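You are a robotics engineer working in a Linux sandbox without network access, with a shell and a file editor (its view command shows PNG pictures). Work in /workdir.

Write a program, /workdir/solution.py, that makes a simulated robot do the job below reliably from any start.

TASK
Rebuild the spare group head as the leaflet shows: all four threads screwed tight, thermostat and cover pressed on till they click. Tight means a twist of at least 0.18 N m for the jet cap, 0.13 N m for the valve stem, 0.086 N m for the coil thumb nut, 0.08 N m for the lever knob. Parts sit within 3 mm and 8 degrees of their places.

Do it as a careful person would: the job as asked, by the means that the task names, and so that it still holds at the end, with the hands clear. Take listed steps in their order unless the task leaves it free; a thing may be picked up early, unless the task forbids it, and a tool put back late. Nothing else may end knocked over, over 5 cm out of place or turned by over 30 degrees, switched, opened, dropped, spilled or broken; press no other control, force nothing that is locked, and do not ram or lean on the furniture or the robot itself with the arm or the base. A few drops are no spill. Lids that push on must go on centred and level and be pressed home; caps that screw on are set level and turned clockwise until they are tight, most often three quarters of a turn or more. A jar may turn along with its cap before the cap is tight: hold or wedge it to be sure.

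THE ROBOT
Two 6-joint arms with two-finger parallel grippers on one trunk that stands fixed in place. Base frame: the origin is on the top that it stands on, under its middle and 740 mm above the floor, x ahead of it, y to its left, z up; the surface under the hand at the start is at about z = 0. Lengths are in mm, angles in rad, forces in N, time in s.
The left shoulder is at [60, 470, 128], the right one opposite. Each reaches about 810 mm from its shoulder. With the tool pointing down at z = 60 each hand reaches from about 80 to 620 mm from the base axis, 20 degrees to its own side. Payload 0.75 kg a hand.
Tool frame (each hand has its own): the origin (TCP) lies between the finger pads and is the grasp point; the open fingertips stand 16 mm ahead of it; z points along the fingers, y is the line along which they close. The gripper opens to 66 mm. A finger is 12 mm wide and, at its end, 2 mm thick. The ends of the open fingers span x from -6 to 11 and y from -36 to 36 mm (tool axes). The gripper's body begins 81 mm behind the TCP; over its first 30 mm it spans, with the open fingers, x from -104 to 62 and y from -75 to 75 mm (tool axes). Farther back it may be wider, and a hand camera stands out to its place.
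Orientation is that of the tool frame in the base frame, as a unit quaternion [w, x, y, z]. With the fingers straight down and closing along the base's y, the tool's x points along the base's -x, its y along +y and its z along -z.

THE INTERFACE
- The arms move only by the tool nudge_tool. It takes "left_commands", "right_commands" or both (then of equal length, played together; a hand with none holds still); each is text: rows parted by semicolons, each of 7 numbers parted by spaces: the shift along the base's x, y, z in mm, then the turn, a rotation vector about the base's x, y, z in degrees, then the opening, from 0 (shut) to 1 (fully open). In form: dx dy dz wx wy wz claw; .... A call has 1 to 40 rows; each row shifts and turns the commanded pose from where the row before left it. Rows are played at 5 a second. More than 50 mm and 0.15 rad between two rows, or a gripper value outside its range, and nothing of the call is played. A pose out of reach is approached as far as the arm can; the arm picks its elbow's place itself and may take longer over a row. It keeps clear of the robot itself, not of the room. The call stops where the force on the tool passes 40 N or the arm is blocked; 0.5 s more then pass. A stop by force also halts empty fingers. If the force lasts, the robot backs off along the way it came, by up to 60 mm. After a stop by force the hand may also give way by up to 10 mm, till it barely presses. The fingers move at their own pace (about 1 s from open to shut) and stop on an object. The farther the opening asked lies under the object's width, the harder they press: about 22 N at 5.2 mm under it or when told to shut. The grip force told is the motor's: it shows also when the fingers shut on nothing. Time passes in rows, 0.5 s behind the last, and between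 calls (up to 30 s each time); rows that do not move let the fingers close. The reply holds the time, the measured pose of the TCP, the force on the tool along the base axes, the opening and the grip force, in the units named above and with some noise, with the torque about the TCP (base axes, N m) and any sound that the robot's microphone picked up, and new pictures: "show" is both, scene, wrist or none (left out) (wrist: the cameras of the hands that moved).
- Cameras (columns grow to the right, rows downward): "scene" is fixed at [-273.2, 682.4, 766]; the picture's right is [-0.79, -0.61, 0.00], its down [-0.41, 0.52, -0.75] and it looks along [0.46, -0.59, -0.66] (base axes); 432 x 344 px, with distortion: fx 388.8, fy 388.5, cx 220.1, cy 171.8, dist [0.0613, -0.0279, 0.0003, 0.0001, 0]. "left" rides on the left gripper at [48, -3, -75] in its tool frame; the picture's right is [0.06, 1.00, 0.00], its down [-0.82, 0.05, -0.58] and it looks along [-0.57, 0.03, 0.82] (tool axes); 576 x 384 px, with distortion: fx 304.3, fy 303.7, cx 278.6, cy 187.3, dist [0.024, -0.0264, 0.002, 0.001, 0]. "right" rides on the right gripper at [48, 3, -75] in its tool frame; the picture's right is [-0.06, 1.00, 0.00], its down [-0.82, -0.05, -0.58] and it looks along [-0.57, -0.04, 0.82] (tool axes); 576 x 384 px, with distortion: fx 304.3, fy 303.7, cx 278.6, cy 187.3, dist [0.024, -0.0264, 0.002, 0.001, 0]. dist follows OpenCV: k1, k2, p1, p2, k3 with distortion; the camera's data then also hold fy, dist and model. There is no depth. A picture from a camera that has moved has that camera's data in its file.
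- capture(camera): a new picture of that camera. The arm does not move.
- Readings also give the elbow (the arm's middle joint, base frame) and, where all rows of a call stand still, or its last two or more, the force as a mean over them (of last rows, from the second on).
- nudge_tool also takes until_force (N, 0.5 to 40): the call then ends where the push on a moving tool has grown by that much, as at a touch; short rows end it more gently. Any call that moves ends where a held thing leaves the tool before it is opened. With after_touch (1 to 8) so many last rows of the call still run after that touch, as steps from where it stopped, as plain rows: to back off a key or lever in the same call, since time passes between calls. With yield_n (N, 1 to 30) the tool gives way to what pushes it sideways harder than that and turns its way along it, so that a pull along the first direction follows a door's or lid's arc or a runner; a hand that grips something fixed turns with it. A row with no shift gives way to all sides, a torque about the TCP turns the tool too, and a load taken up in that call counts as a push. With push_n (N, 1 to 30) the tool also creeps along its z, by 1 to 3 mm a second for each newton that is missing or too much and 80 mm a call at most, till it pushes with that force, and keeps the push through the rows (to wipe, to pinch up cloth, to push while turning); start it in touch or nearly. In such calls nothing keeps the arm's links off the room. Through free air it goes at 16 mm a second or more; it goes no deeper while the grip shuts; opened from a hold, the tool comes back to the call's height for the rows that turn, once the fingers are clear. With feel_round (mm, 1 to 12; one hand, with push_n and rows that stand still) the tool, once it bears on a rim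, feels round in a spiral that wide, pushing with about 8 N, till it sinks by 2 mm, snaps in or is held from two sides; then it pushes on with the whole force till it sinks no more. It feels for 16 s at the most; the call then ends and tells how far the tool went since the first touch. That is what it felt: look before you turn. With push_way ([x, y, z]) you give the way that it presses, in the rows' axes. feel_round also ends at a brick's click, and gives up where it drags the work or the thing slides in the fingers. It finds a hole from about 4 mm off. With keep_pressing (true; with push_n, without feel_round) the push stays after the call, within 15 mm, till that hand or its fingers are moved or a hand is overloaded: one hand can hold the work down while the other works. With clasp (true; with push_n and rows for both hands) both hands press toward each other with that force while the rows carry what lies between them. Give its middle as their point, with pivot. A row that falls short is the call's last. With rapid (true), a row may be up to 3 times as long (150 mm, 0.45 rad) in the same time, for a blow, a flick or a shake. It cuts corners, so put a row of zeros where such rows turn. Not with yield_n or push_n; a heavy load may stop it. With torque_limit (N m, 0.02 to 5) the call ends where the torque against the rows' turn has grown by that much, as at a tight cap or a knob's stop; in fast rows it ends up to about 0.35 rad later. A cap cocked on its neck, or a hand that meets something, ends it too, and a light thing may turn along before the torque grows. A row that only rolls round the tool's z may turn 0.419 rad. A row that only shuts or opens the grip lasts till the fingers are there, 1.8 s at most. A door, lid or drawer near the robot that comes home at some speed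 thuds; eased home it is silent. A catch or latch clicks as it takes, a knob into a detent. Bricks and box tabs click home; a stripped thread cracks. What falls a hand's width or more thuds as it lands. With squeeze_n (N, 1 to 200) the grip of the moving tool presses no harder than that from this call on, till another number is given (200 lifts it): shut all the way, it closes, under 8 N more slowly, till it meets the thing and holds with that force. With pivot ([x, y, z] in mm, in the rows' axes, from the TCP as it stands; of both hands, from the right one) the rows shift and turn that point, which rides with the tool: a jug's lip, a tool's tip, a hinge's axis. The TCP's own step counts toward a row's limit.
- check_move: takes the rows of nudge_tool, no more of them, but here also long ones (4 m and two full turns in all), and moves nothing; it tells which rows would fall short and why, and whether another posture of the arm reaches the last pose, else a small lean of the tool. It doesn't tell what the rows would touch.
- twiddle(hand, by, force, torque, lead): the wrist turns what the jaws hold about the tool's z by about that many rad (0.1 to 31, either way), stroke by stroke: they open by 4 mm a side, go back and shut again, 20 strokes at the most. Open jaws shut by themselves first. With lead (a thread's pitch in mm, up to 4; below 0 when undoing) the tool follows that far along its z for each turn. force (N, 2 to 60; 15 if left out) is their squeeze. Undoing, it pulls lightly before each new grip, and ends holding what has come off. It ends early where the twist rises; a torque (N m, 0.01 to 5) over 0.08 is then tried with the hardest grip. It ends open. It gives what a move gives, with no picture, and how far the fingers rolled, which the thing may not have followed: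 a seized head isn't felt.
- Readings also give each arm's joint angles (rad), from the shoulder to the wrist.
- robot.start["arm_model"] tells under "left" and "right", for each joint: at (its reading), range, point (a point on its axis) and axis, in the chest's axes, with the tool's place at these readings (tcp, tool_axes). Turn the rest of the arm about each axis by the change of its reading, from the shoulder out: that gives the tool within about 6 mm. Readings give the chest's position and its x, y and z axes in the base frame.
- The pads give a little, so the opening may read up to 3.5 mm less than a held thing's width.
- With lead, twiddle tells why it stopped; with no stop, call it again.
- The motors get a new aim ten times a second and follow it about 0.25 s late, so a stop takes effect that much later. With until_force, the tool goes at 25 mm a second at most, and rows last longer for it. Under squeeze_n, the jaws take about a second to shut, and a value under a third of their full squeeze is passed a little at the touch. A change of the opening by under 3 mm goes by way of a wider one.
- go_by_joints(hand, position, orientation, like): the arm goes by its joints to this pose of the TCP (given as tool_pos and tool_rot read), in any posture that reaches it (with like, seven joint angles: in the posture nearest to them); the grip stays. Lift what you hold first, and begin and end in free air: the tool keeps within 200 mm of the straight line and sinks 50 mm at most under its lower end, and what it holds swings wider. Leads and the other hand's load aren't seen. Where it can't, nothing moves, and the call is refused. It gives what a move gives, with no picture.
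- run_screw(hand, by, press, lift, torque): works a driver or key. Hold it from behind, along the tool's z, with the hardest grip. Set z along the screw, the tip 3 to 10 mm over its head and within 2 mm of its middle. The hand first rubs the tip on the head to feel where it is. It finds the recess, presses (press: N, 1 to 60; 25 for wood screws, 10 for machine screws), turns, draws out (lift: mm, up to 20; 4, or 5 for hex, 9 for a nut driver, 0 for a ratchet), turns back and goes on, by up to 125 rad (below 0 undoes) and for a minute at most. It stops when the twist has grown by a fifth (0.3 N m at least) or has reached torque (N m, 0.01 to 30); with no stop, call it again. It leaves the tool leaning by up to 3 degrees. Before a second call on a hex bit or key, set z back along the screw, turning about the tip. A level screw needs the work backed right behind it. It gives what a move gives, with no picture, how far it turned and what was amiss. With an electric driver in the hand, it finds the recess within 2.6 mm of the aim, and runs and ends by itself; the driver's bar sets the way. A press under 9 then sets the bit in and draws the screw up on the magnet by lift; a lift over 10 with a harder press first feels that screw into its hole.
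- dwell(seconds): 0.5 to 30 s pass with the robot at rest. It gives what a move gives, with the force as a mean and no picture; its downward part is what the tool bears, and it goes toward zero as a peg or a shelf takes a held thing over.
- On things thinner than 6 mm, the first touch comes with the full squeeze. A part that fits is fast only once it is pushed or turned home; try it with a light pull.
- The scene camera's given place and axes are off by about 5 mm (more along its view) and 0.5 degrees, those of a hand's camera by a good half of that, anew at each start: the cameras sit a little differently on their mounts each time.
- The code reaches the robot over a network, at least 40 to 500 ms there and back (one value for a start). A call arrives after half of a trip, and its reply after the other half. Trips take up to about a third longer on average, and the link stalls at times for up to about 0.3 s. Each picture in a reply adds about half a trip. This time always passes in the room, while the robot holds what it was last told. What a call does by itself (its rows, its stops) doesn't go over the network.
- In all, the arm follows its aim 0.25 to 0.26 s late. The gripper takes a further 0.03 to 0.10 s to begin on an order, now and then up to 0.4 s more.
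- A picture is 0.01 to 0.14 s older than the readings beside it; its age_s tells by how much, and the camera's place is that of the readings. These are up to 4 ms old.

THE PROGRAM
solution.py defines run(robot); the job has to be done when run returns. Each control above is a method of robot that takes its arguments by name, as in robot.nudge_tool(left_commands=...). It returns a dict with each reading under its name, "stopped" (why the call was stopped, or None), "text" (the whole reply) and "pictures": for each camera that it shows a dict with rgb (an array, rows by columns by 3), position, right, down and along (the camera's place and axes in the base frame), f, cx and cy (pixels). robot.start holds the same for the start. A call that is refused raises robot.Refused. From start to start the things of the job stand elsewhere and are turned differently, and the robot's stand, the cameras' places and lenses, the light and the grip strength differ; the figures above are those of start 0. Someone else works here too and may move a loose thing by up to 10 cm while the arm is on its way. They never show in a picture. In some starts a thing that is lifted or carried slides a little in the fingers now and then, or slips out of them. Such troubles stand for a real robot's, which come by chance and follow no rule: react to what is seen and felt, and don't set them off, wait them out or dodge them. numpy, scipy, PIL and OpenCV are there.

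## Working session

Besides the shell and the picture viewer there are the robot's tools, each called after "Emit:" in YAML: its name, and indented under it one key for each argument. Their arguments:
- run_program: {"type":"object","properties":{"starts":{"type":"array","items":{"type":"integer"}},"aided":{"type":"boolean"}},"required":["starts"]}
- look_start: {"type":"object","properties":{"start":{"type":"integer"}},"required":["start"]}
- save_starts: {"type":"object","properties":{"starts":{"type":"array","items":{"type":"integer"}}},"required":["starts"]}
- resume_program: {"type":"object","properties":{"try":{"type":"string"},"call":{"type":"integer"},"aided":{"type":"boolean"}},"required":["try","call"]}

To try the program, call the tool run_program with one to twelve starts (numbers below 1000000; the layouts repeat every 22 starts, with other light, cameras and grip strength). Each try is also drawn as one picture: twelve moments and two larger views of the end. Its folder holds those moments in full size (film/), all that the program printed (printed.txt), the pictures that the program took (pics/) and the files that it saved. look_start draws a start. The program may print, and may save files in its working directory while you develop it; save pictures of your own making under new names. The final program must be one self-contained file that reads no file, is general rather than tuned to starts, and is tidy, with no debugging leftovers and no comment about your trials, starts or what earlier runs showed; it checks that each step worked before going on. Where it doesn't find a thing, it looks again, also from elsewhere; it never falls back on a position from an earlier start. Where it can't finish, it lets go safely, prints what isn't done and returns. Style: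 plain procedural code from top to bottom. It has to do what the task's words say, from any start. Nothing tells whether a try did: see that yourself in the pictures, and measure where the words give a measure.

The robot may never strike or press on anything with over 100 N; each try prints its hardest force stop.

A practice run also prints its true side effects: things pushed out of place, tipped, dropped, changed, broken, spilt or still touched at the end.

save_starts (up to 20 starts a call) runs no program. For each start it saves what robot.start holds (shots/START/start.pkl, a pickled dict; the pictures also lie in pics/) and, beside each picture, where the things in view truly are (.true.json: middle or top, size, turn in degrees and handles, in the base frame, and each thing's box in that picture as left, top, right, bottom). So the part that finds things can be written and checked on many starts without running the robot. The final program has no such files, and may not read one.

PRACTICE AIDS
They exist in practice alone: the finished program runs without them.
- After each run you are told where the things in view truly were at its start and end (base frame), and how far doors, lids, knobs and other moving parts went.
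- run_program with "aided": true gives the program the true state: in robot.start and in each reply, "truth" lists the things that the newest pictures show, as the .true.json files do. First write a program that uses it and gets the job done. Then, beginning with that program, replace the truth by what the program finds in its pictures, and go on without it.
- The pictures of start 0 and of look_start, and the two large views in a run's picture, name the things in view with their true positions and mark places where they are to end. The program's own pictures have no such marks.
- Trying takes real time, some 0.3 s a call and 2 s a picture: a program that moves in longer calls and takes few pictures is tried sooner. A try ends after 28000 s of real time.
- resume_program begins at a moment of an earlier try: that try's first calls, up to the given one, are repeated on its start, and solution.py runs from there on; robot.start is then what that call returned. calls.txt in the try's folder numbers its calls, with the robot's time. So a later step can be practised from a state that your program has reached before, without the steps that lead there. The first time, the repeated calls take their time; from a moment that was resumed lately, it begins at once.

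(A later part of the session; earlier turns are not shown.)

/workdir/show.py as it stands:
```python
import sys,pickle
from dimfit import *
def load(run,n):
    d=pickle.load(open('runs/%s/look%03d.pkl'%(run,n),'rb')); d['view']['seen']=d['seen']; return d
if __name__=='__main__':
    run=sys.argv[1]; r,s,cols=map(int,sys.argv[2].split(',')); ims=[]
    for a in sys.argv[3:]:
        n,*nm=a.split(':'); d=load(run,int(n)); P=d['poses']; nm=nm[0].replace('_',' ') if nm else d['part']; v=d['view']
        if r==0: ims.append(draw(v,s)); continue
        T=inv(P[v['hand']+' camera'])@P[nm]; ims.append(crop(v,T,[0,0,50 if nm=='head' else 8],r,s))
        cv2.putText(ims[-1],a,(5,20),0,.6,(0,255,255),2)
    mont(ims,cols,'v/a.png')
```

Emit:
run_program:
  starts: [12,13,14,15,16,17,18,19,4,8,10,5]
  aided: true

```text
start 12: the program ran to its end; ended at 1082 s after 582 calls; force stops 0; side effects: none; picture: runs/022_start12/film.png
truly, at the start (base frame, mm): spare group head middle [165.0, 27.0, 50.0], turned -102.0 degrees; red seal middle [12.0, 239.0, 17.0], turned -90.0 degrees; red seal middle [12.0, 187.0, 17.0], turned -90.0 degrees; brass jet middle [12.0, 291.0, 19.0], turned -90.0 degrees; mesh strainer middle [12.0, 343.0, 16.0], turned -90.0 degrees; valve plunger middle [68.0, 291.0, 25.0], turned -90.0 degrees; heater cartridge middle [124.0, 343.0, 27.0], turned -90.0 degrees; heater cartridge middle [124.0, 291.0, 27.0], turned -90.0 degrees; temperature probe middle [124.0, 239.0, 28.0], turned -90.0 degrees; solenoid coil middle [190.0, 333.0, 24.0], turned -90.0 degrees; thick washer middle [190.0, 270.0, 17.0], turned -90.0 degrees; chrome jacket middle [221.0, -249.0, 48.0], turned -94.0 degrees; jet cap middle [68.0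, 343.0, 23.0], turned -90.0 degrees; valve stem middle [68.0, 187.0, 38.0], turned -90.0 degrees; safety thermostat middle [124.0, 187.0, 18.0], turned -90.0 degrees; coil thumb nut middle [190.0, 210.0, 14.0], turned -90.0 degrees
truly, at the end (base frame, mm): spare group head middle [165.0, 27.0, 50.0], turned -102.0 degrees; mesh strainer middle [137.0, -45.0, 18.0], turned -92.0 degrees; chrome jacket middle [170.0, 47.0, 90.0], turned -108.0 degrees; group cover middle [169.0, 46.0, 135.0], turned -106.0 degrees; lever knob middle [148.0, -54.0, 107.0], turned -118.0 degrees; group head parts board middle [137.0, 271.0, 11.0], turned -91.0 degrees; group head fittings board middle [141.0, -244.0, 4.0], turned -94.0 degrees; group head leaflet middle [444.0, 37.0, 133.0], turned -87.0 degrees; green t-shirt middle [253.0, 633.0, 44.0]
plunger: the plunger does not show in the fingers as it should
The group head is rebuilt.

start 13: the program ran to its end; ended at 1213 s after 691 calls; force stops 0; side effects: none; picture: runs/022_start13/film.png
truly, at the start (base frame, mm): spare group head middle [157.0, -18.0, 50.0], turned -96.0 degrees; red seal middle [14.0, 235.0, 17.0], turned -89.0 degrees; red seal middle [16.0, 183.0, 17.0], turned -89.0 degrees; brass jet middle [13.0, 287.0, 19.0], turned -89.0 degrees; mesh strainer middle [12.0, 339.0, 16.0], turned -89.0 degrees; valve plunger middle [69.0, 288.0, 25.0], turned -89.0 degrees; valve spring middle [70.0, 236.0, 15.0], turned -89.0 degrees; heater cartridge middle [124.0, 341.0, 27.0], turned -89.0 degrees; heater cartridge middle [125.0, 289.0, 27.0], turned -89.0 degrees; temperature probe middle [126.0, 237.0, 28.0], turned -89.0 degrees; solenoid coil middle [191.0, 333.0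, 24.0], turned -89.0 degrees; thick washer middle [192.0, 270.0, 17.0], turned -89.0 degrees; chrome jacket middle [220.0, -245.0, 48.0], turned -90.0 degrees; jet cap middle [68.0, 340.0, 23.0], turned -89.0 degrees; valve stem middle [72.0, 184.0, 38.0], turned -89.0 degrees; safety thermostat middle [128.0, 185.0, 18.0], turned -89.0 degrees
truly, at the end (base frame, mm): spare group head middle [157.0, -18.0, 50.0], turned -96.0 degrees; chrome jacket middle [159.0, 1.0, 90.0], turned -67.0 degrees; group cover middle [160.0, 1.0, 135.0], turned -96.0 degrees; lever knob middle [149.0, -101.0, 107.0], turned -173.0 degrees; group head parts board middle [142.0, 271.0, 11.0], turned -90.0 degrees; group head fittings board middle [140.0, -245.0, 4.0], turned -90.0 degrees; group head leaflet middle [437.0, 41.0, 133.0], turned -87.0 degrees; green t-shirt middle [253.0, 633.0, 44.0]
coil: it slipped out of the fingers
thumb nut: it slipped out of the fingers
jacket: the jacket is not where it was
The group head is rebuilt.

start 14: the program ran to its end; ended at 1197 s after 712 calls; force stops 0; side effects: none; picture: runs/022_start14/film.png
truly, at the start (base frame, mm): spare group head middle [167.0, -13.0, 50.0], turned -82.0 degrees; red seal middle [12.0, 239.0, 17.0], turned -90.0 degrees; red seal middle [12.0, 187.0, 17.0], turned -90.0 degrees; brass jet middle [12.0, 291.0, 19.0], turned -90.0 degrees; mesh strainer middle [12.0, 343.0, 16.0], turned -90.0 degrees; valve plunger middle [68.0, 291.0, 25.0], turned -90.0 degrees; valve spring middle [68.0, 239.0, 15.0], turned -90.0 degrees; heater cartridge middle [124.0, 343.0, 27.0], turned -90.0 degrees; heater cartridge middle [124.0, 291.0, 27.0], turned -90.0 degrees;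 temperature probe middle [124.0, 239.0, 28.0], turned -90.0 degrees; solenoid coil middle [190.0, 333.0, 24.0], turned -90.0 degrees; thick washer middle [190.0, 270.0, 17.0], turned -90.0 degrees; chrome jacket middle [224.0, -258.0, 48.0], turned -93.0 degrees; jet cap middle [68.0, 343.0, 23.0], turned -90.0 degrees; valve stem middle [68.0, 187.0, 38.0], turned -90.0 degrees; safety thermostat middle [124.0, 187.0, 18.0], turned -90.0 degrees
truly, at the end (base frame, mm): spare group head middle [167.0, -13.0, 50.0], turned -82.0 degrees; chrome jacket middle [164.0, 6.0, 90.0], turned -88.0 degrees; group cover middle [164.0, 6.0, 135.0], turned -85.0 degrees; lever knob middle [179.0, -95.0, 107.0], turned -127.0 degrees; group head parts board middle [136.0, 274.0, 11.0], turned -91.0 degrees; group head fittings board middle [144.0, -254.0, 4.0], turned -93.0 degrees; group head leaflet middle [435.0, 28.0, 133.0], turned -92.0 degrees
lever knob: it slipped out of the fingers
lever knob: the lever knob had to be laid down first
The group head is rebuilt.

start 15: the program ran to its end; ended at 1054 s after 615 calls; force stops 0; side effects: none; picture: runs/022_start15/film.png
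truly, at the start (base frame, mm): spare group head middle [165.0, 11.0, 50.0], turned -84.0 degrees; red seal middle [12.0, 239.0, 17.0], turned -90.0 degrees; red seal middle [12.0, 187.0, 17.0], turned -90.0 degrees; brass jet middle [12.0, 291.0, 19.0], turned -90.0 degrees; mesh strainer middle [12.0, 343.0, 16.0], turned -90.0 degrees; valve plunger middle [68.0, 291.0, 25.0], turned -90.0 degrees; valve spring middle [68.0, 239.0, 15.0], turned -90.0 degrees; heater cartridge middle [124.0, 343.0, 27.0], turned -90.0 degrees; heater cartridge middle [124.0, 291.0, 27.0], turned -90.0 degrees; temperature probe middle [124.0, 239.0, 28.0], turned -90.0 degrees; thick washer middle [190.0, 270.0, 17.0], turned -90.0 degrees; chrome jacket middle [220.0, -252.0, 48.0], turned -92.0 degrees; jet cap middle [68.0, 343.0, 23.0], turned -90.0 degrees; valve stem middle [68.0, 187.0, 38.0], turned -90.0 degrees; safety thermostat middle [124.0, 187.0, 18.0], turned -90.0 degrees; coil thumb nut middle [190.0, 210.0, 14.0], turned -90.0 degrees
truly, at the end (base frame, mm): spare group head middle [165.0, 11.0, 50.0], turned -84.0 degrees; chrome jacket middle [163.0, 30.0, 90.0], turned -90.0 degrees; group cover middle [163.0, 30.0, 135.0], turned -179.0 degrees; lever knob middle [174.0, -72.0, 107.0], turned -84.0 degrees; group head parts board middle [140.0, 270.0, 11.0], turned -91.0 degrees; group head fittings board middle [140.0, -250.0, 4.0], turned -92.0 degrees; group head leaflet middle [446.0, -35.0, 133.0], turned -94.0 degrees; green t-shirt middle [253.0, 633.0, 44.0]
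thermostat: the thermostat is not where it was
cover: it slipped out of the fingers
The group head is rebuilt.

start 16: the program ran to its end; ended at 1103 s after 614 calls; force stops 0; side effects: none; picture: runs/022_start16/film.png
truly, at the start (base frame, mm): spare group head middle [169.0, 29.0, 50.0], turned -85.0 degrees; red seal middle [12.0, 239.0, 17.0], turned -90.0 degrees; red seal middle [12.0, 187.0, 17.0], turned -90.0 degrees; mesh strainer middle [12.0, 343.0, 16.0], turned -90.0 degrees; heater cartridge middle [124.0, 343.0, 27.0], turned -90.0 degrees; heater cartridge middle [124.0, 291.0, 27.0], turned -90.0 degrees; solenoid coil middle [190.0, 333.0, 24.0], turned -90.0 degrees; thick washer middle [190.0, 270.0, 17.0], turned -90.0 degrees; chrome jacket middle [221.0, -249.0, 48.0], turned -90.0 degrees; jet cap middle [68.0, 343.0, 23.0], turned -90.0 degrees; valve stem middle [68.0, 187.0, 38.0], turned -90.0 degrees; safety thermostat middle [124.0, 187.0, 18.0], turned -90.0 degrees; coil thumb nut middle [190.0, 210.0, 14.0], turned -90.0 degrees; group cover middle [63.0, -235.0, 25.0], turned -90.0 degrees; lever knob middle [260.0, 210.0, 27.0], turned -90.0 degrees; green t-shirt middle [253.0, 633.0, 44.0]
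truly, at the end (base frame, mm): spare group head middle [169.0, 29.0, 50.0], turned -85.0 degrees; heater cartridge middle [207.0, 34.0, 82.0], turned -85.0 degrees; chrome jacket middle [167.0, 48.0, 90.0], turned -87.0 degrees; jet cap middle [170.0, 18.0, 81.0], turned 159.0 degrees; group cover middle [167.0, 48.0, 135.0], turned -84.0 degrees; lever knob middle [176.0, -54.0, 107.0], turned -84.0 degrees; group head parts board middle [140.0, 269.0, 11.0], turned -91.0 degrees; group head fittings board middle [141.0, -249.0, 4.0], turned -90.0 degrees; group head leaflet middle [428.0, 57.0, 133.0], turned -93.0 degrees; green t-shirt middle [253.0, 633.0, 44.0]
jet cap: the jet cap is not where it was
The group head is rebuilt.

start 17: the program ran to its end; ended at 1096 s after 621 calls; force stops 0; side effects: none; picture: runs/022_start17/film.png
truly, at the start (base frame, mm): spare group head middle [161.0, 31.0, 50.0], turned -89.0 degrees; red seal middle [15.0, 237.0, 17.0], turned -91.0 degrees; red seal middle [15.0, 185.0, 17.0], turned -91.0 degrees; brass jet middle [16.0, 289.0, 19.0], turned -91.0 degrees; mesh strainer middle [17.0, 341.0, 16.0], turned -91.0 degrees; valve plunger middle [72.0, 289.0, 25.0], turned -91.0 degrees; valve spring middle [71.0, 237.0, 15.0], turned -91.0 degrees; heater cartridge middle [129.0, 340.0, 27.0], turned -91.0 degrees; heater cartridge middle [128.0, 288.0, 27.0], turned -91.0 degrees; temperature probe middle [127.0, 236.0, 28.0], turned -91.0 degrees; solenoid coil middle [195.0, 329.0, 24.0], turned -91.0 degrees; thick washer middle [194.0, 266.0, 17.0], turned -91.0 degrees; chrome jacket middle [226.0, -255.0, 48.0], turned -93.0 degrees; jet cap middle [73.0, 341.0, 23.0],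 turned -91.0 degrees; valve stem middle [71.0, 185.0, 38.0], turned -91.0 degrees; safety thermostat middle [127.0, 184.0, 18.0], turned -91.0 degrees
truly, at the end (base frame, mm): spare group head middle [162.0, 31.0, 50.0], turned -89.0 degrees; chrome jacket middle [161.0, 50.0, 90.0], turned -99.0 degrees; group cover middle [161.0, 50.0, 135.0], turned 175.0 degrees; lever knob middle [163.0, -52.0, 107.0], turned -101.0 degrees; group head parts board middle [142.0, 267.0, 11.0], turned -91.0 degrees; group head fittings board middle [146.0, -250.0, 4.0], turned -93.0 degrees; green t-shirt middle [253.0, 633.0, 44.0]; group head leaflet middle [445.0, -12.0, 133.0], turned -90.0 degrees
cover: the cover is not where it was
The group head is rebuilt.

start 18: the program ran to its end; ended at 1389 s after 798 calls; force stops 0; side effects: none; picture: runs/022_start18/film.png
truly, at the start (base frame, mm): spare group head middle [166.0, 16.0, 50.0], turned -97.0 degrees; red seal middle [12.0, 239.0, 17.0], turned -90.0 degrees; red seal middle [12.0, 187.0, 17.0], turned -90.0 degrees; brass jet middle [12.0, 291.0, 19.0], turned -90.0 degrees; mesh strainer middle [12.0, 343.0, 16.0], turned -90.0 degrees; valve plunger middle [68.0, 291.0, 25.0], turned -90.0 degrees; valve spring middle [68.0, 239.0, 15.0], turned -90.0 degrees; heater cartridge middle [124.0, 343.0, 27.0], turned -90.0 degrees; heater cartridge middle [124.0, 291.0, 27.0], turned -90.0 degrees; temperature probe middle [124.0, 239.0, 28.0], turned -90.0 degrees; solenoid coil middle [190.0, 333.0, 24.0], turned -90.0 degrees; thick washer middle [190.0, 270.0, 17.0], turned -90.0 degrees; chrome jacket middle [212.0, -247.0, 48.0], turned -91.0 degrees; jet cap middle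 [68.0, 343.0, 23.0], turned -90.0 degrees; valve stem middle [68.0, 187.0, 38.0], turned -90.0 degrees; safety thermostat middle [124.0, 187.0, 18.0], turned -90.0 degrees
truly, at the end (base frame, mm): spare group head middle [166.0, 16.0, 50.0], turned -97.0 degrees; chrome jacket middle [169.0, 35.0, 90.0], turned -102.0 degrees; group cover middle [168.0, 34.0, 135.0], turned -99.0 degrees; lever knob middle [155.0, -67.0, 107.0], turned -95.0 degrees; group head parts board middle [141.0, 271.0, 11.0], turned -91.0 degrees; group head fittings board middle [132.0, -246.0, 4.0], turned -91.0 degrees; group head leaflet middle [439.0, -28.0, 133.0], turned -85.0 degrees; green t-shirt middle [253.0, 633.0, 44.0]
plunger: it slipped out of the fingers
plunger: the plunger does not show in the fingers as it should
plunger: the plunger does not show in the fingers as it should
valve stem: the fingers did not get round the valve stem
The group head is rebuilt.

start 19: the program ran to its end; ended at 1102 s after 675 calls; force stops 0; side effects: none; picture: runs/022_start19/film.png
truly, at the start (base frame, mm): spare group head middle [165.0, 8.0, 50.0], turned -97.0 degrees; red seal middle [12.0, 239.0, 17.0], turned -90.0 degrees; red seal middle [12.0, 187.0, 17.0], turned -90.0 degrees; mesh strainer middle [12.0, 343.0, 16.0], turned -90.0 degrees; valve plunger middle [68.0, 291.0, 25.0], turned -90.0 degrees; heater cartridge middle [124.0, 343.0, 27.0], turned -90.0 degrees; heater cartridge middle [124.0, 291.0, 27.0], turned -90.0 degrees; temperature probe middle [124.0, 239.0, 28.0], turned -90.0 degrees; solenoid coil middle [190.0, 333.0, 24.0], turned -90.0 degrees; thick washer middle [190.0, 270.0, 17.0], turned -90.0 degrees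; chrome jacket middle [219.0, -252.0, 48.0], turned -94.0 degrees; jet cap middle [68.0, 343.0, 23.0], turned -90.0 degrees; valve stem middle [68.0, 187.0, 38.0], turned -90.0 degrees; safety thermostat middle [124.0, 187.0, 18.0], turned -90.0 degrees; coil thumb nut middle [190.0, 210.0, 14.0], turned -90.0 degrees; group cover middle [62.0, -228.0, 25.0], turned -94.0 degrees
truly, at the end (base frame, mm): spare group head middle [165.0, 8.0, 50.0], turned -97.0 degrees; chrome jacket middle [168.0, 26.0, 90.0], turned -105.0 degrees; group cover middle [167.0, 27.0, 135.0], turned -102.0 degrees; lever knob middle [154.0, -74.0, 107.0], turned -110.0 degrees; group head parts board middle [138.0, 276.0, 11.0], turned -92.0 degrees; group head fittings board middle [139.0, -247.0, 4.0], turned -94.0 degrees; group head leaflet middle [430.0, 10.0, 133.0], turned -93.0 degrees; green t-shirt middle [253.0, 633.0, 44.0]
The group head is rebuilt.

start 4: the program ran to its end; ended at 1063 s after 604 calls; force stops 0; side effects: none; picture: runs/022_start4/film.png
truly, at the start (base frame, mm): spare group head middle [160.0, -15.0, 50.0], turned -88.0 degrees; red seal middle [12.0, 239.0, 17.0], turned -90.0 degrees; red seal middle [12.0, 187.0, 17.0], turned -90.0 degrees; mesh strainer middle [12.0, 343.0, 16.0], turned -90.0 degrees; valve plunger middle [68.0, 291.0, 25.0], turned -90.0 degrees; heater cartridge middle [124.0, 343.0, 27.0], turned -90.0 degrees; heater cartridge middle [124.0, 291.0, 27.0], turned -90.0 degrees; temperature probe middle [124.0, 239.0, 28.0], turned -90.0 degrees; solenoid coil middle [190.0, 333.0, 24.0], turned -90.0 degrees; thick washer middle [190.0, 270.0, 17.0], turned -90.0 degrees; chrome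 jacket middle [224.0, -247.0, 48.0], turned -91.0 degrees; jet cap middle [68.0, 343.0, 23.0], turned -90.0 degrees; valve stem middle [68.0, 187.0, 38.0], turned -90.0 degrees; safety thermostat middle [124.0, 187.0, 18.0], turned -90.0 degrees; coil thumb nut middle [190.0, 210.0, 14.0], turned -90.0 degrees; group cover middle [67.0, -230.0, 25.0], turned -91.0 degrees
truly, at the end (base frame, mm): spare group head middle [160.0, -15.0, 50.0], turned -88.0 degrees; red seal middle [158.0, 28.0, 64.0], turned -89.0 degrees; heater cartridge middle [197.0, 20.0, 82.0], turned -88.0 degrees; heater cartridge middle [197.0, -12.0, 82.0], turned -88.0 degrees; temperature probe middle [121.0, 17.0, 83.0], turned -88.0 degrees; solenoid coil middle [158.0, 29.0, 96.0], turned -88.0 degrees; thick washer middle [158.0, 28.0, 114.0], turned -88.0 degrees; chrome jacket middle [159.0, 4.0, 90.0], turned -93.0 degrees; jet cap middle [160.0, -26.0, 81.0], turned -7.0 degrees; valve stem middle [158.0, 29.0, 96.0], turned -99.0 degrees; safety thermostat middle [123.0, -16.0, 72.0], turned -88.0 degrees; coil thumb nut middle [158.0, 29.0, 121.0], turned -126.0 degrees; group cover middle [159.0, 4.0, 135.0], turned -90.0 degrees; lever knob middle [163.0, -98.0, 107.0], turned 77.0 degrees; group head parts board middle [139.0, 275.0, 11.0], turned -91.0 degrees; group head fittings board middle [144.0, -246.0, 4.0], turned -91.0 degrees
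The group head is rebuilt.

start 8: the program ran to its end; ended at 828 s after 311 calls; force stops 0; side effects: none; picture: runs/022_start8/film.png
truly, at the start (base frame, mm): spare group head middle [169.0, -17.0, 50.0], turned -92.0 degrees; red seal middle [12.0, 239.0, 17.0], turned -90.0 degrees; red seal middle [12.0, 187.0, 17.0], turned -90.0 degrees; brass jet middle [12.0, 291.0, 19.0], turned -90.0 degrees; mesh strainer middle [12.0, 343.0, 16.0], turned -90.0 degrees; valve plunger middle [68.0, 291.0, 25.0], turned -90.0 degrees; valve spring middle [68.0, 239.0, 15.0], turned -90.0 degrees; heater cartridge middle [124.0, 343.0, 27.0], turned -90.0 degrees; heater cartridge middle [124.0, 291.0, 27.0], turned -90.0 degrees; temperature probe middle [124.0, 239.0, 28.0], turned -90.0 degrees; solenoid coil middle [190.0, 333.0, 24.0], turned -90.0 degrees; thick washer middle [190.0, 270.0, 17.0], turned -90.0 degrees; chrome jacket middle [223.0, -241.0, 48.0], turned -89.0 degrees; jet cap middle [68.0, 343.0, 23.0], turned -90.0 degrees; valve stem middle [68.0, 187.0, 38.0], turned -90.0 degrees; safety thermostat middle [124.0, 187.0, 18.0], turned -90.0 degrees
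truly, at the end (base frame, mm): spare group head middle [169.0, -17.0, 50.0], turned -92.0 degrees; red seal middle [169.0, -28.0, 64.0], turned -93.0 degrees; red seal middle [171.0, 27.0, 64.0], turned -92.0 degrees; mesh strainer middle [169.0, -29.0, 82.0], turned -153.0 degrees; valve plunger middle [67.0, 292.0, 25.0], turned -90.0 degrees; valve spring middle [67.0, 240.0, 15.0], turned -90.0 degrees; heater cartridge middle [123.0, 343.0, 27.0], turned -90.0 degrees; heater cartridge middle [123.0, 291.0, 27.0], turned -90.0 degrees; temperature probe middle [123.0, 239.0, 28.0], turned -90.0 degrees; solenoid coil middle [189.0, 333.0, 24.0], turned -90.0 degrees; thick washer middle [189.0, 270.0, 17.0], turned -90.0 degrees; chrome jacket middle [223.0, -241.0, 48.0], turned -89.0 degrees; jet cap middle [49.0, 33.0, 14.0], turned 121.0 degrees; valve stem middle [67.0, 188.0, 38.0], turned -90.0 degrees; safety thermostat middle [123.0, 187.0, 18.0], turned -90.0 degrees; coil thumb nut middle [189.0, 210.0, 14.0], turned -90.0 degrees
jet cap: it slipped out of the fingers
jet cap: the fingers missed the jet cap
jet cap: the fingers missed the jet cap
Stopped: the jet cap is out of reach. Not done: jet cap, plunger, spring, valve stem, first heater, second heater, thermostat, probe, coil, washer, thumb nut, jacket, lever knob, cover.

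start 10: the program ran to its end; ended at 1052 s after 598 calls; force stops 0; side effects: none; picture: runs/022_start10/film.png
truly, at the start (base frame, mm): spare group head middle [153.0, -15.0, 50.0], turned -91.0 degrees; red seal middle [12.0, 239.0, 17.0], turned -90.0 degrees; red seal middle [12.0, 187.0, 17.0], turned -90.0 degrees; mesh strainer middle [12.0, 343.0, 16.0], turned -90.0 degrees; heater cartridge middle [124.0, 343.0, 27.0], turned -90.0 degrees; heater cartridge middle [124.0, 291.0, 27.0], turned -90.0 degrees; temperature probe middle [124.0, 239.0, 28.0], turned -90.0 degrees; solenoid coil middle [190.0, 333.0, 24.0], turned -90.0 degrees; thick washer middle [190.0, 270.0, 17.0], turned -90.0 degrees; chrome jacket middle [223.0, -248.0, 48.0], turned -93.0 degrees; jet cap middle [68.0, 343.0, 23.0], turned -90.0 degrees; valve stem middle [68.0, 187.0, 38.0], turned -90.0 degrees; safety thermostat middle [124.0, 187.0, 18.0], turned -90.0 degrees; coil thumb nut middle [190.0, 210.0, 14.0], turned -90.0 degrees; group cover middle [66.0, -226.0, 25.0], turned -93.0 degrees; lever knob middle [260.0, 210.0, 27.0], turned -90.0 degrees
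truly, at the end (base frame, mm): spare group head middle [153.0, -15.0, 50.0], turned -91.0 degrees; red seal middle [154.0, 29.0, 64.0], turned -91.0 degrees; heater cartridge middle [192.0, 18.0, 82.0], turned -91.0 degrees; heater cartridge middle [191.0, -13.0, 82.0], turned -91.0 degrees; temperature probe middle [116.0, 20.0, 83.0], turned -91.0 degrees; solenoid coil middle [153.0, 29.0, 96.0], turned -91.0 degrees; thick washer middle [153.0, 29.0, 114.0], turned -92.0 degrees; chrome jacket middle [153.0, 5.0, 90.0], turned -97.0 degrees; jet cap middle [153.0, -26.0, 81.0], turned -9.0 degrees; valve stem middle [154.0, 29.0, 96.0], turned -106.0 degrees; safety thermostat middle [116.0, -13.0, 72.0], turned -91.0 degrees; coil thumb nut middle [154.0, 29.0, 121.0], turned -127.0 degrees; group cover middle [153.0, 4.0, 135.0], turned -94.0 degrees; lever knob middle [152.0, -98.0, 107.0], turned 76.0 degrees; group head parts board middle [137.0, 274.0, 11.0], turned -91.0 degrees; group head fittings board middle [143.0, -244.0, 4.0], turned -93.0 degrees
The group head is rebuilt.

start 5: the program ran to its end; ended at 1804 s after 645 calls; force stops 1, the hardest at 44 N; side effects: none; picture: runs/022_start5/film.png
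truly, at the start (base frame, mm): spare group head middle [167.0, -7.0, 50.0], turned -101.0 degrees; red seal middle [9.0, 246.0, 17.0], turned -91.0 degrees; red seal middle [8.0, 194.0, 17.0], turned -91.0 degrees; brass jet middle [10.0, 298.0, 19.0], turned -91.0 degrees; mesh strainer middle [11.0, 350.0, 16.0], turned -91.0 degrees; valve plunger middle [66.0, 296.0, 25.0], turned -91.0 degrees; valve spring middle [65.0, 244.0, 15.0], turned -91.0 degrees; heater cartridge middle [123.0, 347.0, 27.0], turned -91.0 degrees; heater cartridge middle [122.0, 295.0, 27.0], turned -91.0 degrees; temperature probe middle [121.0, 243.0, 28.0], turned -91.0 degrees; solenoid coil middle [189.0, 336.0, 24.0], turned -91.0 degrees; thick washer middle [188.0, 273.0, 17.0], turned -91.0 degrees; chrome jacket middle [233.0, -248.0, 48.0], turned -90.0 degrees; jet cap middle [67.0, 348.0, 23.0], turned -91.0 degrees; valve stem middle [64.0, 192.0, 38.0], turned -91.0 degrees; safety thermostat middle [120.0, 191.0, 18.0], turned -91.0 degrees
truly, at the end (base frame, mm): spare group head middle [170.0, -2.0, 50.0], turned -99.0 degrees; red seal middle [168.0, -12.0, 64.0], turned -102.0 degrees; heater cartridge middle [197.0, 109.0, 19.0], turned 144.0 degrees; heater cartridge middle [208.0, -6.0, 82.0], turned -99.0 degrees; temperature probe middle [120.0, 246.0, 28.0], turned -92.0 degrees; solenoid coil middle [188.0, 338.0, 24.0], turned -92.0 degrees; thick washer middle [187.0, 275.0, 17.0], turned -92.0 degrees; chrome jacket middle [233.0, -248.0, 48.0], turned -90.0 degrees; jet cap middle [169.0, -13.0, 81.0], turned 178.0 degrees; valve stem middle [177.0, 41.0, 96.0], turned -113.0 degrees; safety thermostat middle [144.0, 242.0, 18.0], turned -100.0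 degrees; coil thumb nut middle [185.0, 215.0, 14.0], turned -92.0 degrees; group cover middle [75.0, -236.0, 25.0], turned -90.0 degrees; lever knob middle [255.0, 213.0, 27.0], turned -92.0 degrees; group head fittings board middle [153.0, -249.0, 4.0], turned -90.0 degrees; group head parts board middle [136.0, 272.0, 11.0], turned -92.0 degrees
second heater: it slipped out of the fingers
second heater: it slipped out of the fingers
second heater: it slipped out of the fingers
second heater: the second heater is not where it was
second heater: the second heater is not where it was
second heater: it slipped out of the fingers
second heater: it slipped out of the fingers
second heater: it slipped out of the fingers
second heater: stopped in row 38 (left hand): the force on the tool passed its limit at 44 N (the readings are from after the stop); the commanded pose is now the measured one
second heater: it slipped out of the fingers
second heater: the second heater is not where it was
second heater: it slipped out of the fingers
Stopped: the second heater does not go into its place. Not done: second heater, thermostat, probe, coil, washer, thumb nut, jacket, lever knob, cover.
```

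```bash
cd /workdir; sed -n '/== bring strainer/,/== bring plunger/p' runs/022_start12/log.txt | grep -vE " RO |fingers" | sed -E 's/ +/ /g; s/\[ /[/g; s/\{\}//' | cut -c1-165 | head -60
```

```text
== bring strainer call 63 t 136
 grasp turn -30 lean 12 checks 2 swing -0
== pick left strainer call 63 t 136
 64 l TR t144 z45.8 err -0.83 -1.44 0.15 rot 0.0 -0.0 -0.1 lead +++0-+ w45.9 F[-0.4, -0.8, 1.8]
 LOOK 23 call 64 mat 0.64/261 strainer 0.52/76
 65 l st t146 z30.8 err 0.09 -1.14 -0.24 rot 0.1 -0.3 -0.2 lead +++0-+ w25.9 F[0.7, -1.0, 0.9]
 66 l st t147 z12.7 err -0.29 -0.73 -0.23 rot 0.1 -0.2 -0.4 lead +++0-+ w25.9 F[-1.0, 0.2, 1.5]
 68 l st t150 z30.2 err 1.21 1.86 -1.74 rot 0.1 -0.3 -0.3 lead +--0+- w15.2 F[0.2, 0.1, -2.2]
== insert left strainer call 68 t 150
 69 l TR t155 z104.0 err 1.58 0.38 4.55 rot -0.7 -0.4 0.2 lead -+0000 w15.2 F[0.1, -1.6, 2.3]
 LOOK 24 call 69 head 0.70/404 strainer 0.31/79 [1.14 0.03 20.69] [12.4 -0.07]
 truth mesh strainer [28.78 2.08 117. ] tilt 1 yaw -102.0 [109.0, 125.0] est [28.1 1.62 116.79] 
 loose 0.52 [4.98 5.89 -5.18 -4.58 3.15 1.12]
 70 l st t158 z91.0 err 0.02 0.43 -0.54 rot -0.1 -0.0 0.1 lead ++--+0 w15.2 F[-0.2, 4.8, -1.5]
 LOOK 25 call 70 head 0.66/389 strainer 0.53/90 [7.53 -0.29 27.6 ] [17.67 -0.98]
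 truth mesh strainer [37.29 -4.29 103. ] tilt 6 yaw -103.0 [94.0, 112.0] est [28.62 0.21 98.55] 
 73 l LU t162 -> True at [0.85 0.46 92.71] tilt [-0.16 -0.16] ++0--- w15.2 F[-1.4, 5.5, -1.6]
 74 l LO 13.706413676984013 t164 -> True at [0.09 0.35 78.85] tilt [1.52 0.19] ++00-0 w15.2 F[-1.1, 3.9, -0.2]
 75 l st t165 z72.5 err 0.29 -1.38 6.26 rot -0.4 -0.2 -0.7 lead +-+0-+ w15.2 F[0.2, -4.2, 4.1]
== release left strainer call 76 t 166
 78 l st t169 z112.4 err -0.71 1.04 -0.47 rot 0.3 0.1 0.4 lead 0---0- w23.5 F[0.1, 1.5, -2.1]
 LOOK 26 call 79 head 0.68/559 strainer 0.60/48
 truth mesh strainer [95.25 -12.42 18. ] tilt 0 yaw -92.0 [10.0, 26.0] est [28.98 0.77 81.77] 
== bring jet cap call 79 t 170
 grasp turn 0 lean 18 checks 2 swing -0
== pick left jet cap call 79 t 170
 80 l TR t177 z59.9 err -1.05 -1.81 1.64 rot 0.3 0.4 -0.4 lead +++0-+ w56.2 F[-1.2, -0.9, 1.2]
 LOOK 27 call 80 mat 0.60/337 jet_cap 0.73/114 plunger 0.45/65 spring 0.41/39 first_heater 0.25/13 thermostat 0.47/11
 81 l st t179 z44.9 err 0.17 -0.37 -0.34 rot 0.2 0.0 -0.5 lead +++--+ w36.1 F[-0.1, -1.0, 2.4]
 82 l st t181 z21.7 err 0.47 -0.38 -0.84 rot -0.2 -0.3 -0.3 lead 0++00- w36.1 F[0.7, -0.3, 1.1]
 84 l st t183 z38.6 err -0.14 1.78 -0.46 rot 0.1 -0.1 -0.0 lead +--0+- w25.7 F[0.8, -1.3, -3.1]
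== insert left jet cap call 84 t 183
 85 l TR t188 z110.0 err 2.96 0.60 1.53 rot -0.1 -0.1 0.1 lead 0++0-+ w25.7 F[1.4, -1.2, 0.5]
 LOOK 28 call 85 head 0.68/528 jet_cap 0.56/158 [-2.41 -0.02 28.06] [17.26 0.14]
 truth jet cap [28.57 3.06 127. ] tilt 0 yaw -102.0 [112.0, 142.0] est [28.2 2.8 127.48] 
 86 l st t190 z97.0 err 0.20 0.35 -1.57 rot 0.1 -0.0 -0.3 lead +++00+ w25.7 F[0.0, -1.3, 1.3]
 LOOK 29 call 86 head 0.65/459 jet_cap 0.63/158 [-2.36 0.03 27.8 ] [17.39 0.06]
 truth jet cap [29.2 0.12 110. ] tilt 1 yaw -102.0 [95.0, 125.0] est [28.74 0.29 110.77] 
 89 l LU t194 -> True at [0.19 0.27 93.77] tilt [0.14 -0.16] +++000 w25.7 F[0.4, 0.5, -1.2]
 90 l LO 8.773561307852034 t196 -> True at [-1.01 -0.62 85.25] tilt [1.16 0.24] 0+0000 w25.7 F[0.3, -0.4, 1.1]
 91 l st t197 z68.5 err 0.35 0.85 1.79 rot 0.6 -0.2 -0.5 lead +++0-+ w25.7 F[-0.1, -3.0, 13.8]
== release left jet cap call 92 t 198
 94 l st t201 z111.7 err -0.76 1.74 -0.50 rot 0.3 0.1 0.4 lead 0--0+- w33.5 F[0.2, 0.9, -2.5]
 LOOK 30 call 95 head 0.68/638 jet_cap 0.65/124
 truth jet cap [29.2 0.12 85. ] tilt 0 yaw -102.0 [70.0, 100.0] est [28.93 0.04 85.08] 
== screw left jet cap call 95 t 202
 96 l TR t206 z122.0 err 1.01 0.26 3.03 rot -0.0 0.2 0.1 lead 0-+0-+ w56.4 F[1.7, -3.9, 0.6]
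 LOOK 31 call 96 head 0.66/456 jet_cap 0.62/121
 truth jet cap [29.2 0.12 85. ] tilt 0 yaw -102.0 [70.0, 100.0] est [28.99 0.06 85.52] 
 97 l st t208 z107.5 err -1.65 0.53 4.00 rot -0.5 -0.0 -0.1 lead +-+0-+ w36.5 F[0.7, -4.3, 1.3]
 98 l st t209 z105.5 err 0.23 0.79 -1.58 rot -1.0 -0.1 0.1 lead -0000+ w36.5 F[0.6, -5.2, 1.2]
 99 l st t210 z84.8 err 0.73 -0.62 0.83 rot -0.3 0.1 0.2 lead -++00- w36.5 F[0.1, -0.8, 1.4]
 103 l st t216 z84.0 err -0.31 -0.61 -0.51 rot -0.7 0.1 0.7 lead +0+00+ w33.5 F[0.9, -2.4, 1.2]
 105 l LO 1.25 t218 -> True at [-0. 0. 70.] tilt [0. 0.] ++++0+ w25.7 F[1.6, 1.1, 7.1]
 111 l LO 1.25 t230 -> True at [-0. 0. 68.91] tilt [0. 0.] 0+000+ w26.5 F[-0.9, 0.5, 5.3]
 117 l LO 1.25 t242 -> True at [-0. 0. 67.82] tilt [0. 0.] 0+000+ w26.1 F[0.7, -0.4, 5.4]
 123 l LO 1.25 t253 -> True at [0. 0. 66.72] tilt [0. 0.] 0+000+ w26.4 F[0.2, 2.0, 3.1]
 ! 124 nudge_tool {'torque_limit': 0.1} stopped in row 9 (left hand): the torque grew by the amount asked; the commanded pose is now the measured one | 
 145 l st t276 z109.5 err 0.57 0.96 -3.35 rot 0.4 -0.2 0.2 lead 0--0+- w33.5 F[-0.7, 0.6, -1.8]
 LOOK 32 call 146 head 0.64/455 jet_cap 0.62/132
```

```bash
cd /workdir; python3 show.py 022_start12 70,3,3 24:strainer 25:strainer 26:strainer; for k in 13 14 15 18 8 5; do echo "--- $k"; grep -B3 -m2 -E "^## Trouble: it slipped" runs/022_start$k/log.txt | grep -E "^==|^##|   !" | sed -E 's/ +/ /g' | cut -c1-190; done
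```

```text
--- 13
== insert left coil call 350 t 616
 ! 351 nudge_tool {'show': 'wrist'} stopped in row 8 (left hand): the held thing left the tool; the commanded pose is now the measured one | 
## Trouble: it slipped out of the fingers call 351 t618
== insert left thumb nut call 402 t 755
 ! 403 nudge_tool {'show': 'wrist'} stopped in row 11 (left hand): the held thing left the tool; the commanded pose is now the measured one | heard: thud
## Trouble: it slipped out of the fingers call 403 t758
--- 14
== insert left lever knob call 524 t 880
 ! 525 nudge_tool {'show': 'wrist'} stopped in row 10 (left hand): the held thing left the tool; the commanded pose is now the measured one | 
## Trouble: it slipped out of the fingers call 525 t882
--- 15
== insert right cover call 548 t 977
 ! 549 nudge_tool {'show': 'wrist'} stopped in row 9 (right hand): the held thing left the tool; the commanded pose is now the measured one | 
## Trouble: it slipped out of the fingers call 549 t980
--- 18
== insert left plunger call 193 t 320
 ! 194 nudge_tool {'show': 'wrist'} stopped in row 10 (left hand): the held thing left the tool; the commanded pose is now the measured one | 
## Trouble: it slipped out of the fingers call 194 t322
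--- 8
== insert left jet cap call 103 t 193
 ! 104 nudge_tool {'show': 'wrist'} stopped in row 19 (left hand): the held thing left the tool; the commanded pose is now the measured one | 
## Trouble: it slipped out of the fingers call 104 t198
--- 5
== insert left second heater call 279 t 498
 ! 280 nudge_tool {'show': 'wrist'} stopped in row 19 (left hand): the held thing left the tool; the commanded pose is now the measured one | heard: thud
## Trouble: it slipped out of the fingers call 280 t502
== insert left second heater call 327 t 873
 ! 328 nudge_tool {'show': 'wrist'} stopped in row 3 (left hand): the held thing left the tool; the commanded pose is now the measured one | 
## Trouble: it slipped out of the fingers call 328 t874
```

View /workdir/v/a.png

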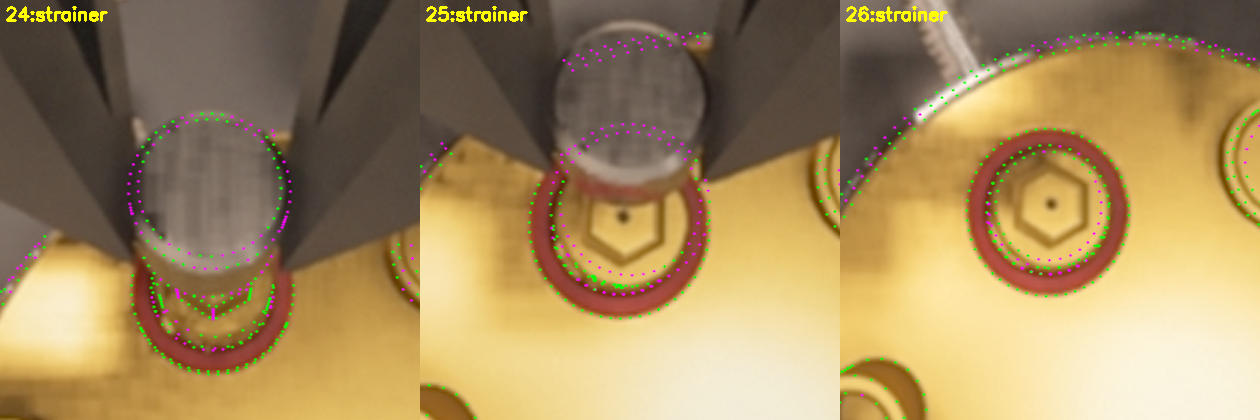

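```bash
cd /workdir
sed -n '/^## Trouble: it slipped/,$p' runs/022_start5/log.txt | grep -E "^==|^##|   !|SR |grasp|fingers|truth" | sed -E 's/ +/ /g; s/\[ /[/g; s/\{\}//; s/; the commanded pose.*one//; s/second heater/H/g; s/heater cartridge/T/g; s/cpu [0-9]+//; s/nudge_tool \{[^}]*\}//' | cut -c1-200 | head -48
```

```text
## Trouble: it slipped out of the fingers call 280 t502
== let_go H call 280 t 502
 281 fingers 21.0 -> 21.2 F0.1
== find H call 283 t 506
 truth T [17.64 38.45 82. ] tilt 0 yaw -101.0 [63.0, 101.0] est [-27.11 33.61 156.64] 
 truth T [17.64 38.45 82. ] tilt 0 yaw -101.0 [63.0, 101.0] est [-27.21 33.8 156.65] 
 truth T [17.64 38.45 82. ] tilt 0 yaw -101.0 [63.0, 101.0] est [-27.24 33.82 156.64] 
 SR left H [205.04 33.47 62. ] 224 125 -> 0.35 at [339.73 28.14 6.65] tilt 90 axis [0.09 1. 0.01] t519  [('T', [197.0, 109.0, 19.0], 180), ('T', [205.0, -13.0, 82.0], 0)]
 truth T [-100.59 7.31 19. ] tilt 180 yaw 144.0 [0.0, 38.0] est [-68.81 168.21 6.81] 
 truth T [-100.59 7.31 19. ] tilt 180 yaw 144.0 [0.0, 38.0] est [-68.83 168.18 6.85] 
 truth T [-100.59 7.31 19. ] tilt 180 yaw 144.0 [0.0, 38.0] est [-68.83 168.17 6.88] 
 SR left H [341.43 46.56 6.79] 144 0 -> 0.31 at [349.02 46.05 7.7 ] tilt 89 axis [0.09 -1. 0.03] t554  [('T', [197.0, 109.0, 19.0], 180), ('T', [205.0, -13.0, 82.0], 0)]
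 truth T [17.64 38.45 82. ] tilt 0 yaw -101.0 [63.0, 101.0] est [-52.54 181.49 7.94] 
 truth T [17.64 38.45 82. ] tilt 0 yaw -101.0 [63.0, 101.0] est [-52.57 181.46 7.96] 
 truth T [17.64 38.45 82. ] tilt 0 yaw -101.0 [63.0, 101.0] est [-52.58 181.45 7.97] 
 SR left H [116.41 350.69 8. ] 224 125 -> 0.34 at [115.37 346.85 -0.21] tilt 12 axis [0.06 0.19 0.98] t574  [('T', [197.0, 109.0, 19.0], 180), ('T', [205.0, -13.0, 82.0], 0)]
 SR left H [116.56 350.41 17.9 ] 144 0 -> 0.31 at [115.29 350.21 0.16] tilt 6 axis [0.04 0.09 1. ] t610  [('T', [197.0, 109.0, 19.0], 180), ('T', [205.0, -13.0, 82.0], 0)]
 SR left H [160. 320. 8.] 224 125 -> 0.30 at [139.19 210.81 15.44] tilt 90 axis [-0.11 0.99 -0. ] t630  [('T', [197.0, 109.0, 19.0], 180), ('T', [205.0, -13.0, 82.0], 0)]
 SR left H [137.24 229.21 15.4 ] 144 0 -> 0.24 at [139.27 246.58 6.02] tilt 3 axis [-0. 0.05 1. ] t665  [('T', [197.0, 109.0, 19.0], 180), ('T', [205.0, -13.0, 82.0], 0)]
 SR left H [40. 320. 8.] 224 125 -> 0.36 at [115.8 350.14 -0.21] tilt 6 axis [0.06 0.09 0.99] t687  [('T', [197.0, 109.0, 19.0], 180), ('T', [205.0, -13.0, 82.0], 0)]
 SR left H [116.9 351.76 18.18] 144 0 -> 0.32 at [116.41 349.12 0.12] tilt 8 axis [0.04 0.14 0.99] t719  [('T', [197.0, 109.0, 19.0], 180), ('T', [205.0, -13.0, 82.0], 0)]
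 SR left H [160. 450. 0.] 224 125 -> 0.37 at [114.82 351.92 3.63] tilt 8 axis [0.14 -0.03 0.99] t741  [('T', [197.0, 109.0, 19.0], 180), ('T', [205.0, -13.0, 82.0], 0)]
 SR left H [117.34 351.4 21.95] 144 0 -> 0.33 at [116.27 349.59 -1.3 ] tilt 7 axis [0.03 0.11 0.99] t768  [('T', [197.0, 109.0, 19.0], 180), ('T', [205.0, -13.0, 82.0], 0)]
 SR left H [40. 450. 0.] 224 125 -> 0.00 at [116.27 349.59 -1.3 ] tilt 7 axis [0.03 0.11 0.99] t768  [('T', [197.0, 109.0, 19.0], 180), ('T', [205.0, -13.0, 82.0], 0)]
 SR left H [280. 320. 8.] 224 125 -> 0.25 at [117.74 353.48 5.84] tilt 2 axis [0.01 0.04 1. ] t787  [('T', [197.0, 109.0, 19.0], 180), ('T', [205.0, -13.0, 82.0], 0)]
 SR left H [160. 190. 8.] 224 125 -> 0.42 at [203.76 20.85 44.75] tilt 2 axis [-0.01 0.03 1. ] t821  [('T', [197.0, 109.0, 19.0], 180), ('T', [205.0, -13.0, 82.0], 0)]
 truth T [17.64 38.45 82. ] tilt 0 yaw -101.0 [63.0, 101.0] est [-16.66 38.73 63. ] 
 truth T [17.64 38.45 82. ] tilt 0 yaw -101.0 [63.0, 101.0] est [-16.57 38.75 62.96] 
 truth T [17.64 38.45 82. ] tilt 0 yaw -101.0 [63.0, 101.0] est [-16.57 38.75 62.96] 
 SR left H [203.52 21.36 63.24] 144 0 -> 0.42 at [203.74 22.29 49.49] tilt 4 axis [-0.07 -0.03 1. ] t855  [('T', [197.0, 109.0, 19.0], 180), ('T', [205.0, -13.0, 82.0], 0)]
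== bring H call 322 t 855
 grasp turn 90 lean 0 checks 39 swing -0
== pick left H call 322 t 855
 326 fingers 0.0 -> 15.4 F29.6
== insert left H call 327 t 873
 ! 328  stopped in row 3 (left hand): the held thing left the tool | 
## Trouble: it slipped out of the fingers call 328 t874
== let_go H call 328 t 874
 329 fingers 21.0 -> 20.9 F0.1
== find H call 331 t 878
 truth T [16.66 38.26 82. ] tilt 0 yaw -101.0 [63.0, 101.0] est [-14.26 37.6 112.04] 
 truth T [16.66 38.26 82. ] tilt 0 yaw -101.0 [63.0, 101.0] est [-14.23 37.62 112.04] 
 truth T [16.66 38.26 82. ] tilt 0 yaw -101.0 [63.0, 101.0] est [-14.23 37.62 112.04] 
 SR left H [202.4 19.11 62. ] 224 125 -> 0.49 at [201.2 21.74 45.62] tilt 3 axis [0.05 -0.04 1. ] t893  [('T', [197.0, 109.0, 19.0], 180), ('T', [205.0, -12.0, 82.0], 0)]
 truth T [16.66 38.26 82. ] tilt 0 yaw -101.0 [63.0, 101.0] est [-16.39 38.16 63.78] 
 truth T [16.66 38.26 82. ] tilt 0 yaw -101.0 [63.0, 101.0] est [-16.39 38.17 63.77] 
 truth T [16.66 38.26 82. ] tilt 0 yaw -101.0 [63.0, 101.0] est [-16.39 38.17 63.76] 
 SR left H [202.04 21.08 64.09] 144 0 -> 0.51 at [201.74 21.56 48.95] tilt 2 axis [0.01 -0.03 1. ] t925  [('T', [197.0, 109.0, 19.0], 180), ('T', [205.0, -12.0, 82.0], 0)]
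```

```bash
cd /workdir
sed -n '/^## Trouble: it slipped/,$p' runs/022_start8/log.txt | grep -E "^==|^##|   !|SR |grasp|fingers| st | TR .* z[0-9]{1,2}\." | sed -E 's/ +/ /g; s/\[ /[/g; s/\{\}//; s/; the commanded pose.*one//; s/jet cap/C/g; s/cpu [0-9]+//; s/nudge_tool \{[^}]*\}//; s/lead [^ ]+//' | cut -c1-170 | head -44
```

```text
## Trouble: it slipped out of the fingers call 104 t198
== let_go C call 104 t 198
 105 fingers 33.6 -> 33.9 F0.2
 106 l st t201 z169.5 err -0.59 1.15 -1.46 rot 0.1 0.1 0.9  w33.9 F[-0.5, 0.4, -1.5]
== find C call 107 t 202
 SR left C [160.91 -7.52 62. ] 236.6 125 -> 0.31 at [163.77 -27.39 52.62] tilt 1 axis [0.02 0.02 1. ] t214  [('C', [49.0, 33.0, 14.0], 90)]
 SR left C [164.03 -27.12 67.62] 156.6 0 -> 0.42 at [163.86 -26.89 59.35] tilt 11 axis [-0.09 0.17 0.98] t243  [('C', [49.0, 33.0, 14.0], 90)]
== bring C call 113 t 243
 grasp turn 88 lean 0 checks 7 swing -0
== pick left C call 113 t 243
 115 l st t255 z97.9 err 0.01 -0.87 -0.92 rot 0.2 0.3 -0.2  w37.0 F[-1.2, 0.1, 2.0]
 116 l st t257 z73.6 err 0.70 1.46 -1.13 rot 0.1 0.3 -0.8  w37.0 F[-0.7, -1.3, 1.7]
 117 l st t258 z82.3 err -1.59 0.08 -2.28 rot 0.7 0.2 0.3  w37.0 F[-0.7, 3.6, -0.3]
 118 l st t259 z73.6 err 0.33 0.29 1.09 rot 0.2 -0.1 0.3  w37.0 F[0.0, -1.3, 0.7]
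 119 l st t260 z73.3 err 0.40 0.32 0.92 rot 0.2 -0.1 0.4  w37.0 F[0.3, -0.5, 1.2]
 120 fingers 0.0 -> 17.4 F20.0
## Trouble: the fingers missed the C call 120 t261
== let_go C call 120 t 261
 121 fingers 33.6 -> 33.2 F0.1
 122 l st t264 z112.3 err -1.09 0.88 -1.16 rot 0.1 0.1 -0.2  w33.2 F[0.1, 0.4, -1.6]
== find C call 123 t 265
 SR left C [163.93 -26.9 62. ] 236.6 125 -> 0.34 at [163.47 -26.75 59.75] tilt 7 axis [0.08 0.09 0.99] t279  [('C', [49.0, 33.0, 14.0], 90)]
 SR left C [164.65 -25.37 74.64] 156.6 0 -> 0.39 at [163.6 -27.24 58.54] tilt 11 axis [-0.09 0.17 0.98] t308  [('C', [49.0, 33.0, 14.0], 90)]
== bring C call 129 t 308
 grasp turn 31 lean 0 checks 7 swing -0
== pick left C call 129 t 308
 131 l st t323 z97.1 err -1.42 0.17 -0.63 rot 0.1 -0.0 -0.4  w36.9 F[0.8, -0.8, 1.1]
 132 l st t325 z72.8 err 0.07 -0.02 -0.23 rot -0.1 0.0 -0.3  w36.9 F[-0.9, 0.2, 1.2]
 133 fingers 0.0 -> 17.4 F19.7
## Trouble: the fingers missed the C call 133 t326
== let_go C call 133 t 326
 134 fingers 33.6 -> 33.5 F0.0
 135 l st t329 z109.9 err -0.57 0.37 2.72 rot 0.1 0.0 0.4  w33.5 F[0.3, -0.1, -1.4]
== find C call 136 t 330
 SR left C [163.72 -27.24 62. ] 236.6 125 -> 0.36 at [163.21 -26.5 62.86] tilt 9 axis [0.04 0.15 0.99] t344  [('C', [49.0, 33.0, 14.0], 90)]
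 SR left C [163.76 -24.26 77.68] 156.6 0 -> 0.36 at [163.48 -27.29 55.66] tilt 8 axis [-0.06 0.12 0.99] t375  [('C', [49.0, 33.0, 14.0], 90)]
 SR left C [55.43 343.2 8. ] 236.6 125 -> 0.27 at [130.38 399.56 12.86] tilt 87 axis [0.76 -0.65 0.05] t399  [('C', [49.0, 33.0, 14.0], 90)]
 SR left C [141.74 389.8 13.62] 156.6 0 -> 0.24 at [146.72 402.87 13.19] tilt 90 axis [-0.7 -0.72 0. ] t435  [('C', [49.0, 33.0, 14.0], 90)]
 SR left C [40. 320. 8.] 236.6 125 -> 0.29 at [121.13 403.5 13.3 ] tilt 88 axis [0.05 -1. 0.04] t455  [('C', [49.0, 33.0, 14.0], 90)]
 SR left C [121.84 388.53 13.95] 156.6 0 -> 0.24 at [150.8 402.29 13.11] tilt 90 axis [-0.68 -0.74 0.01] t494  [('C', [49.0, 33.0, 14.0], 90)]
 SR left C [160. 320. 8.] 236.6 125 -> 0.22 at [172.66 387.55 13.39] tilt 90 axis [1. 0.01 -0.01] t513  [('C', [49.0, 33.0, 14.0], 90)]
 SR left C [40. 450. 0.] 236.6 125 -> 0.00 at [172.66 387.55 13.39] tilt 90 axis [1. 0.01 -0.01] t513  [('C', [49.0, 33.0, 14.0], 90)]
 SR left C [160. 450. 0.] 236.6 125 -> 0.25 at [124.17 445.35 13.43] tilt 95 axis [1. 0.02 -0.09] t552  [('C', [49.0, 33.0, 14.0], 90)]
 SR left C [139.1 445.68 12.03] 156.6 0 -> 0.27 at [138.4 460.99 13.45] tilt 89 axis [0.01 -1. 0.02] t587  [('C', [49.0, 33.0, 14.0], 90)]
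```

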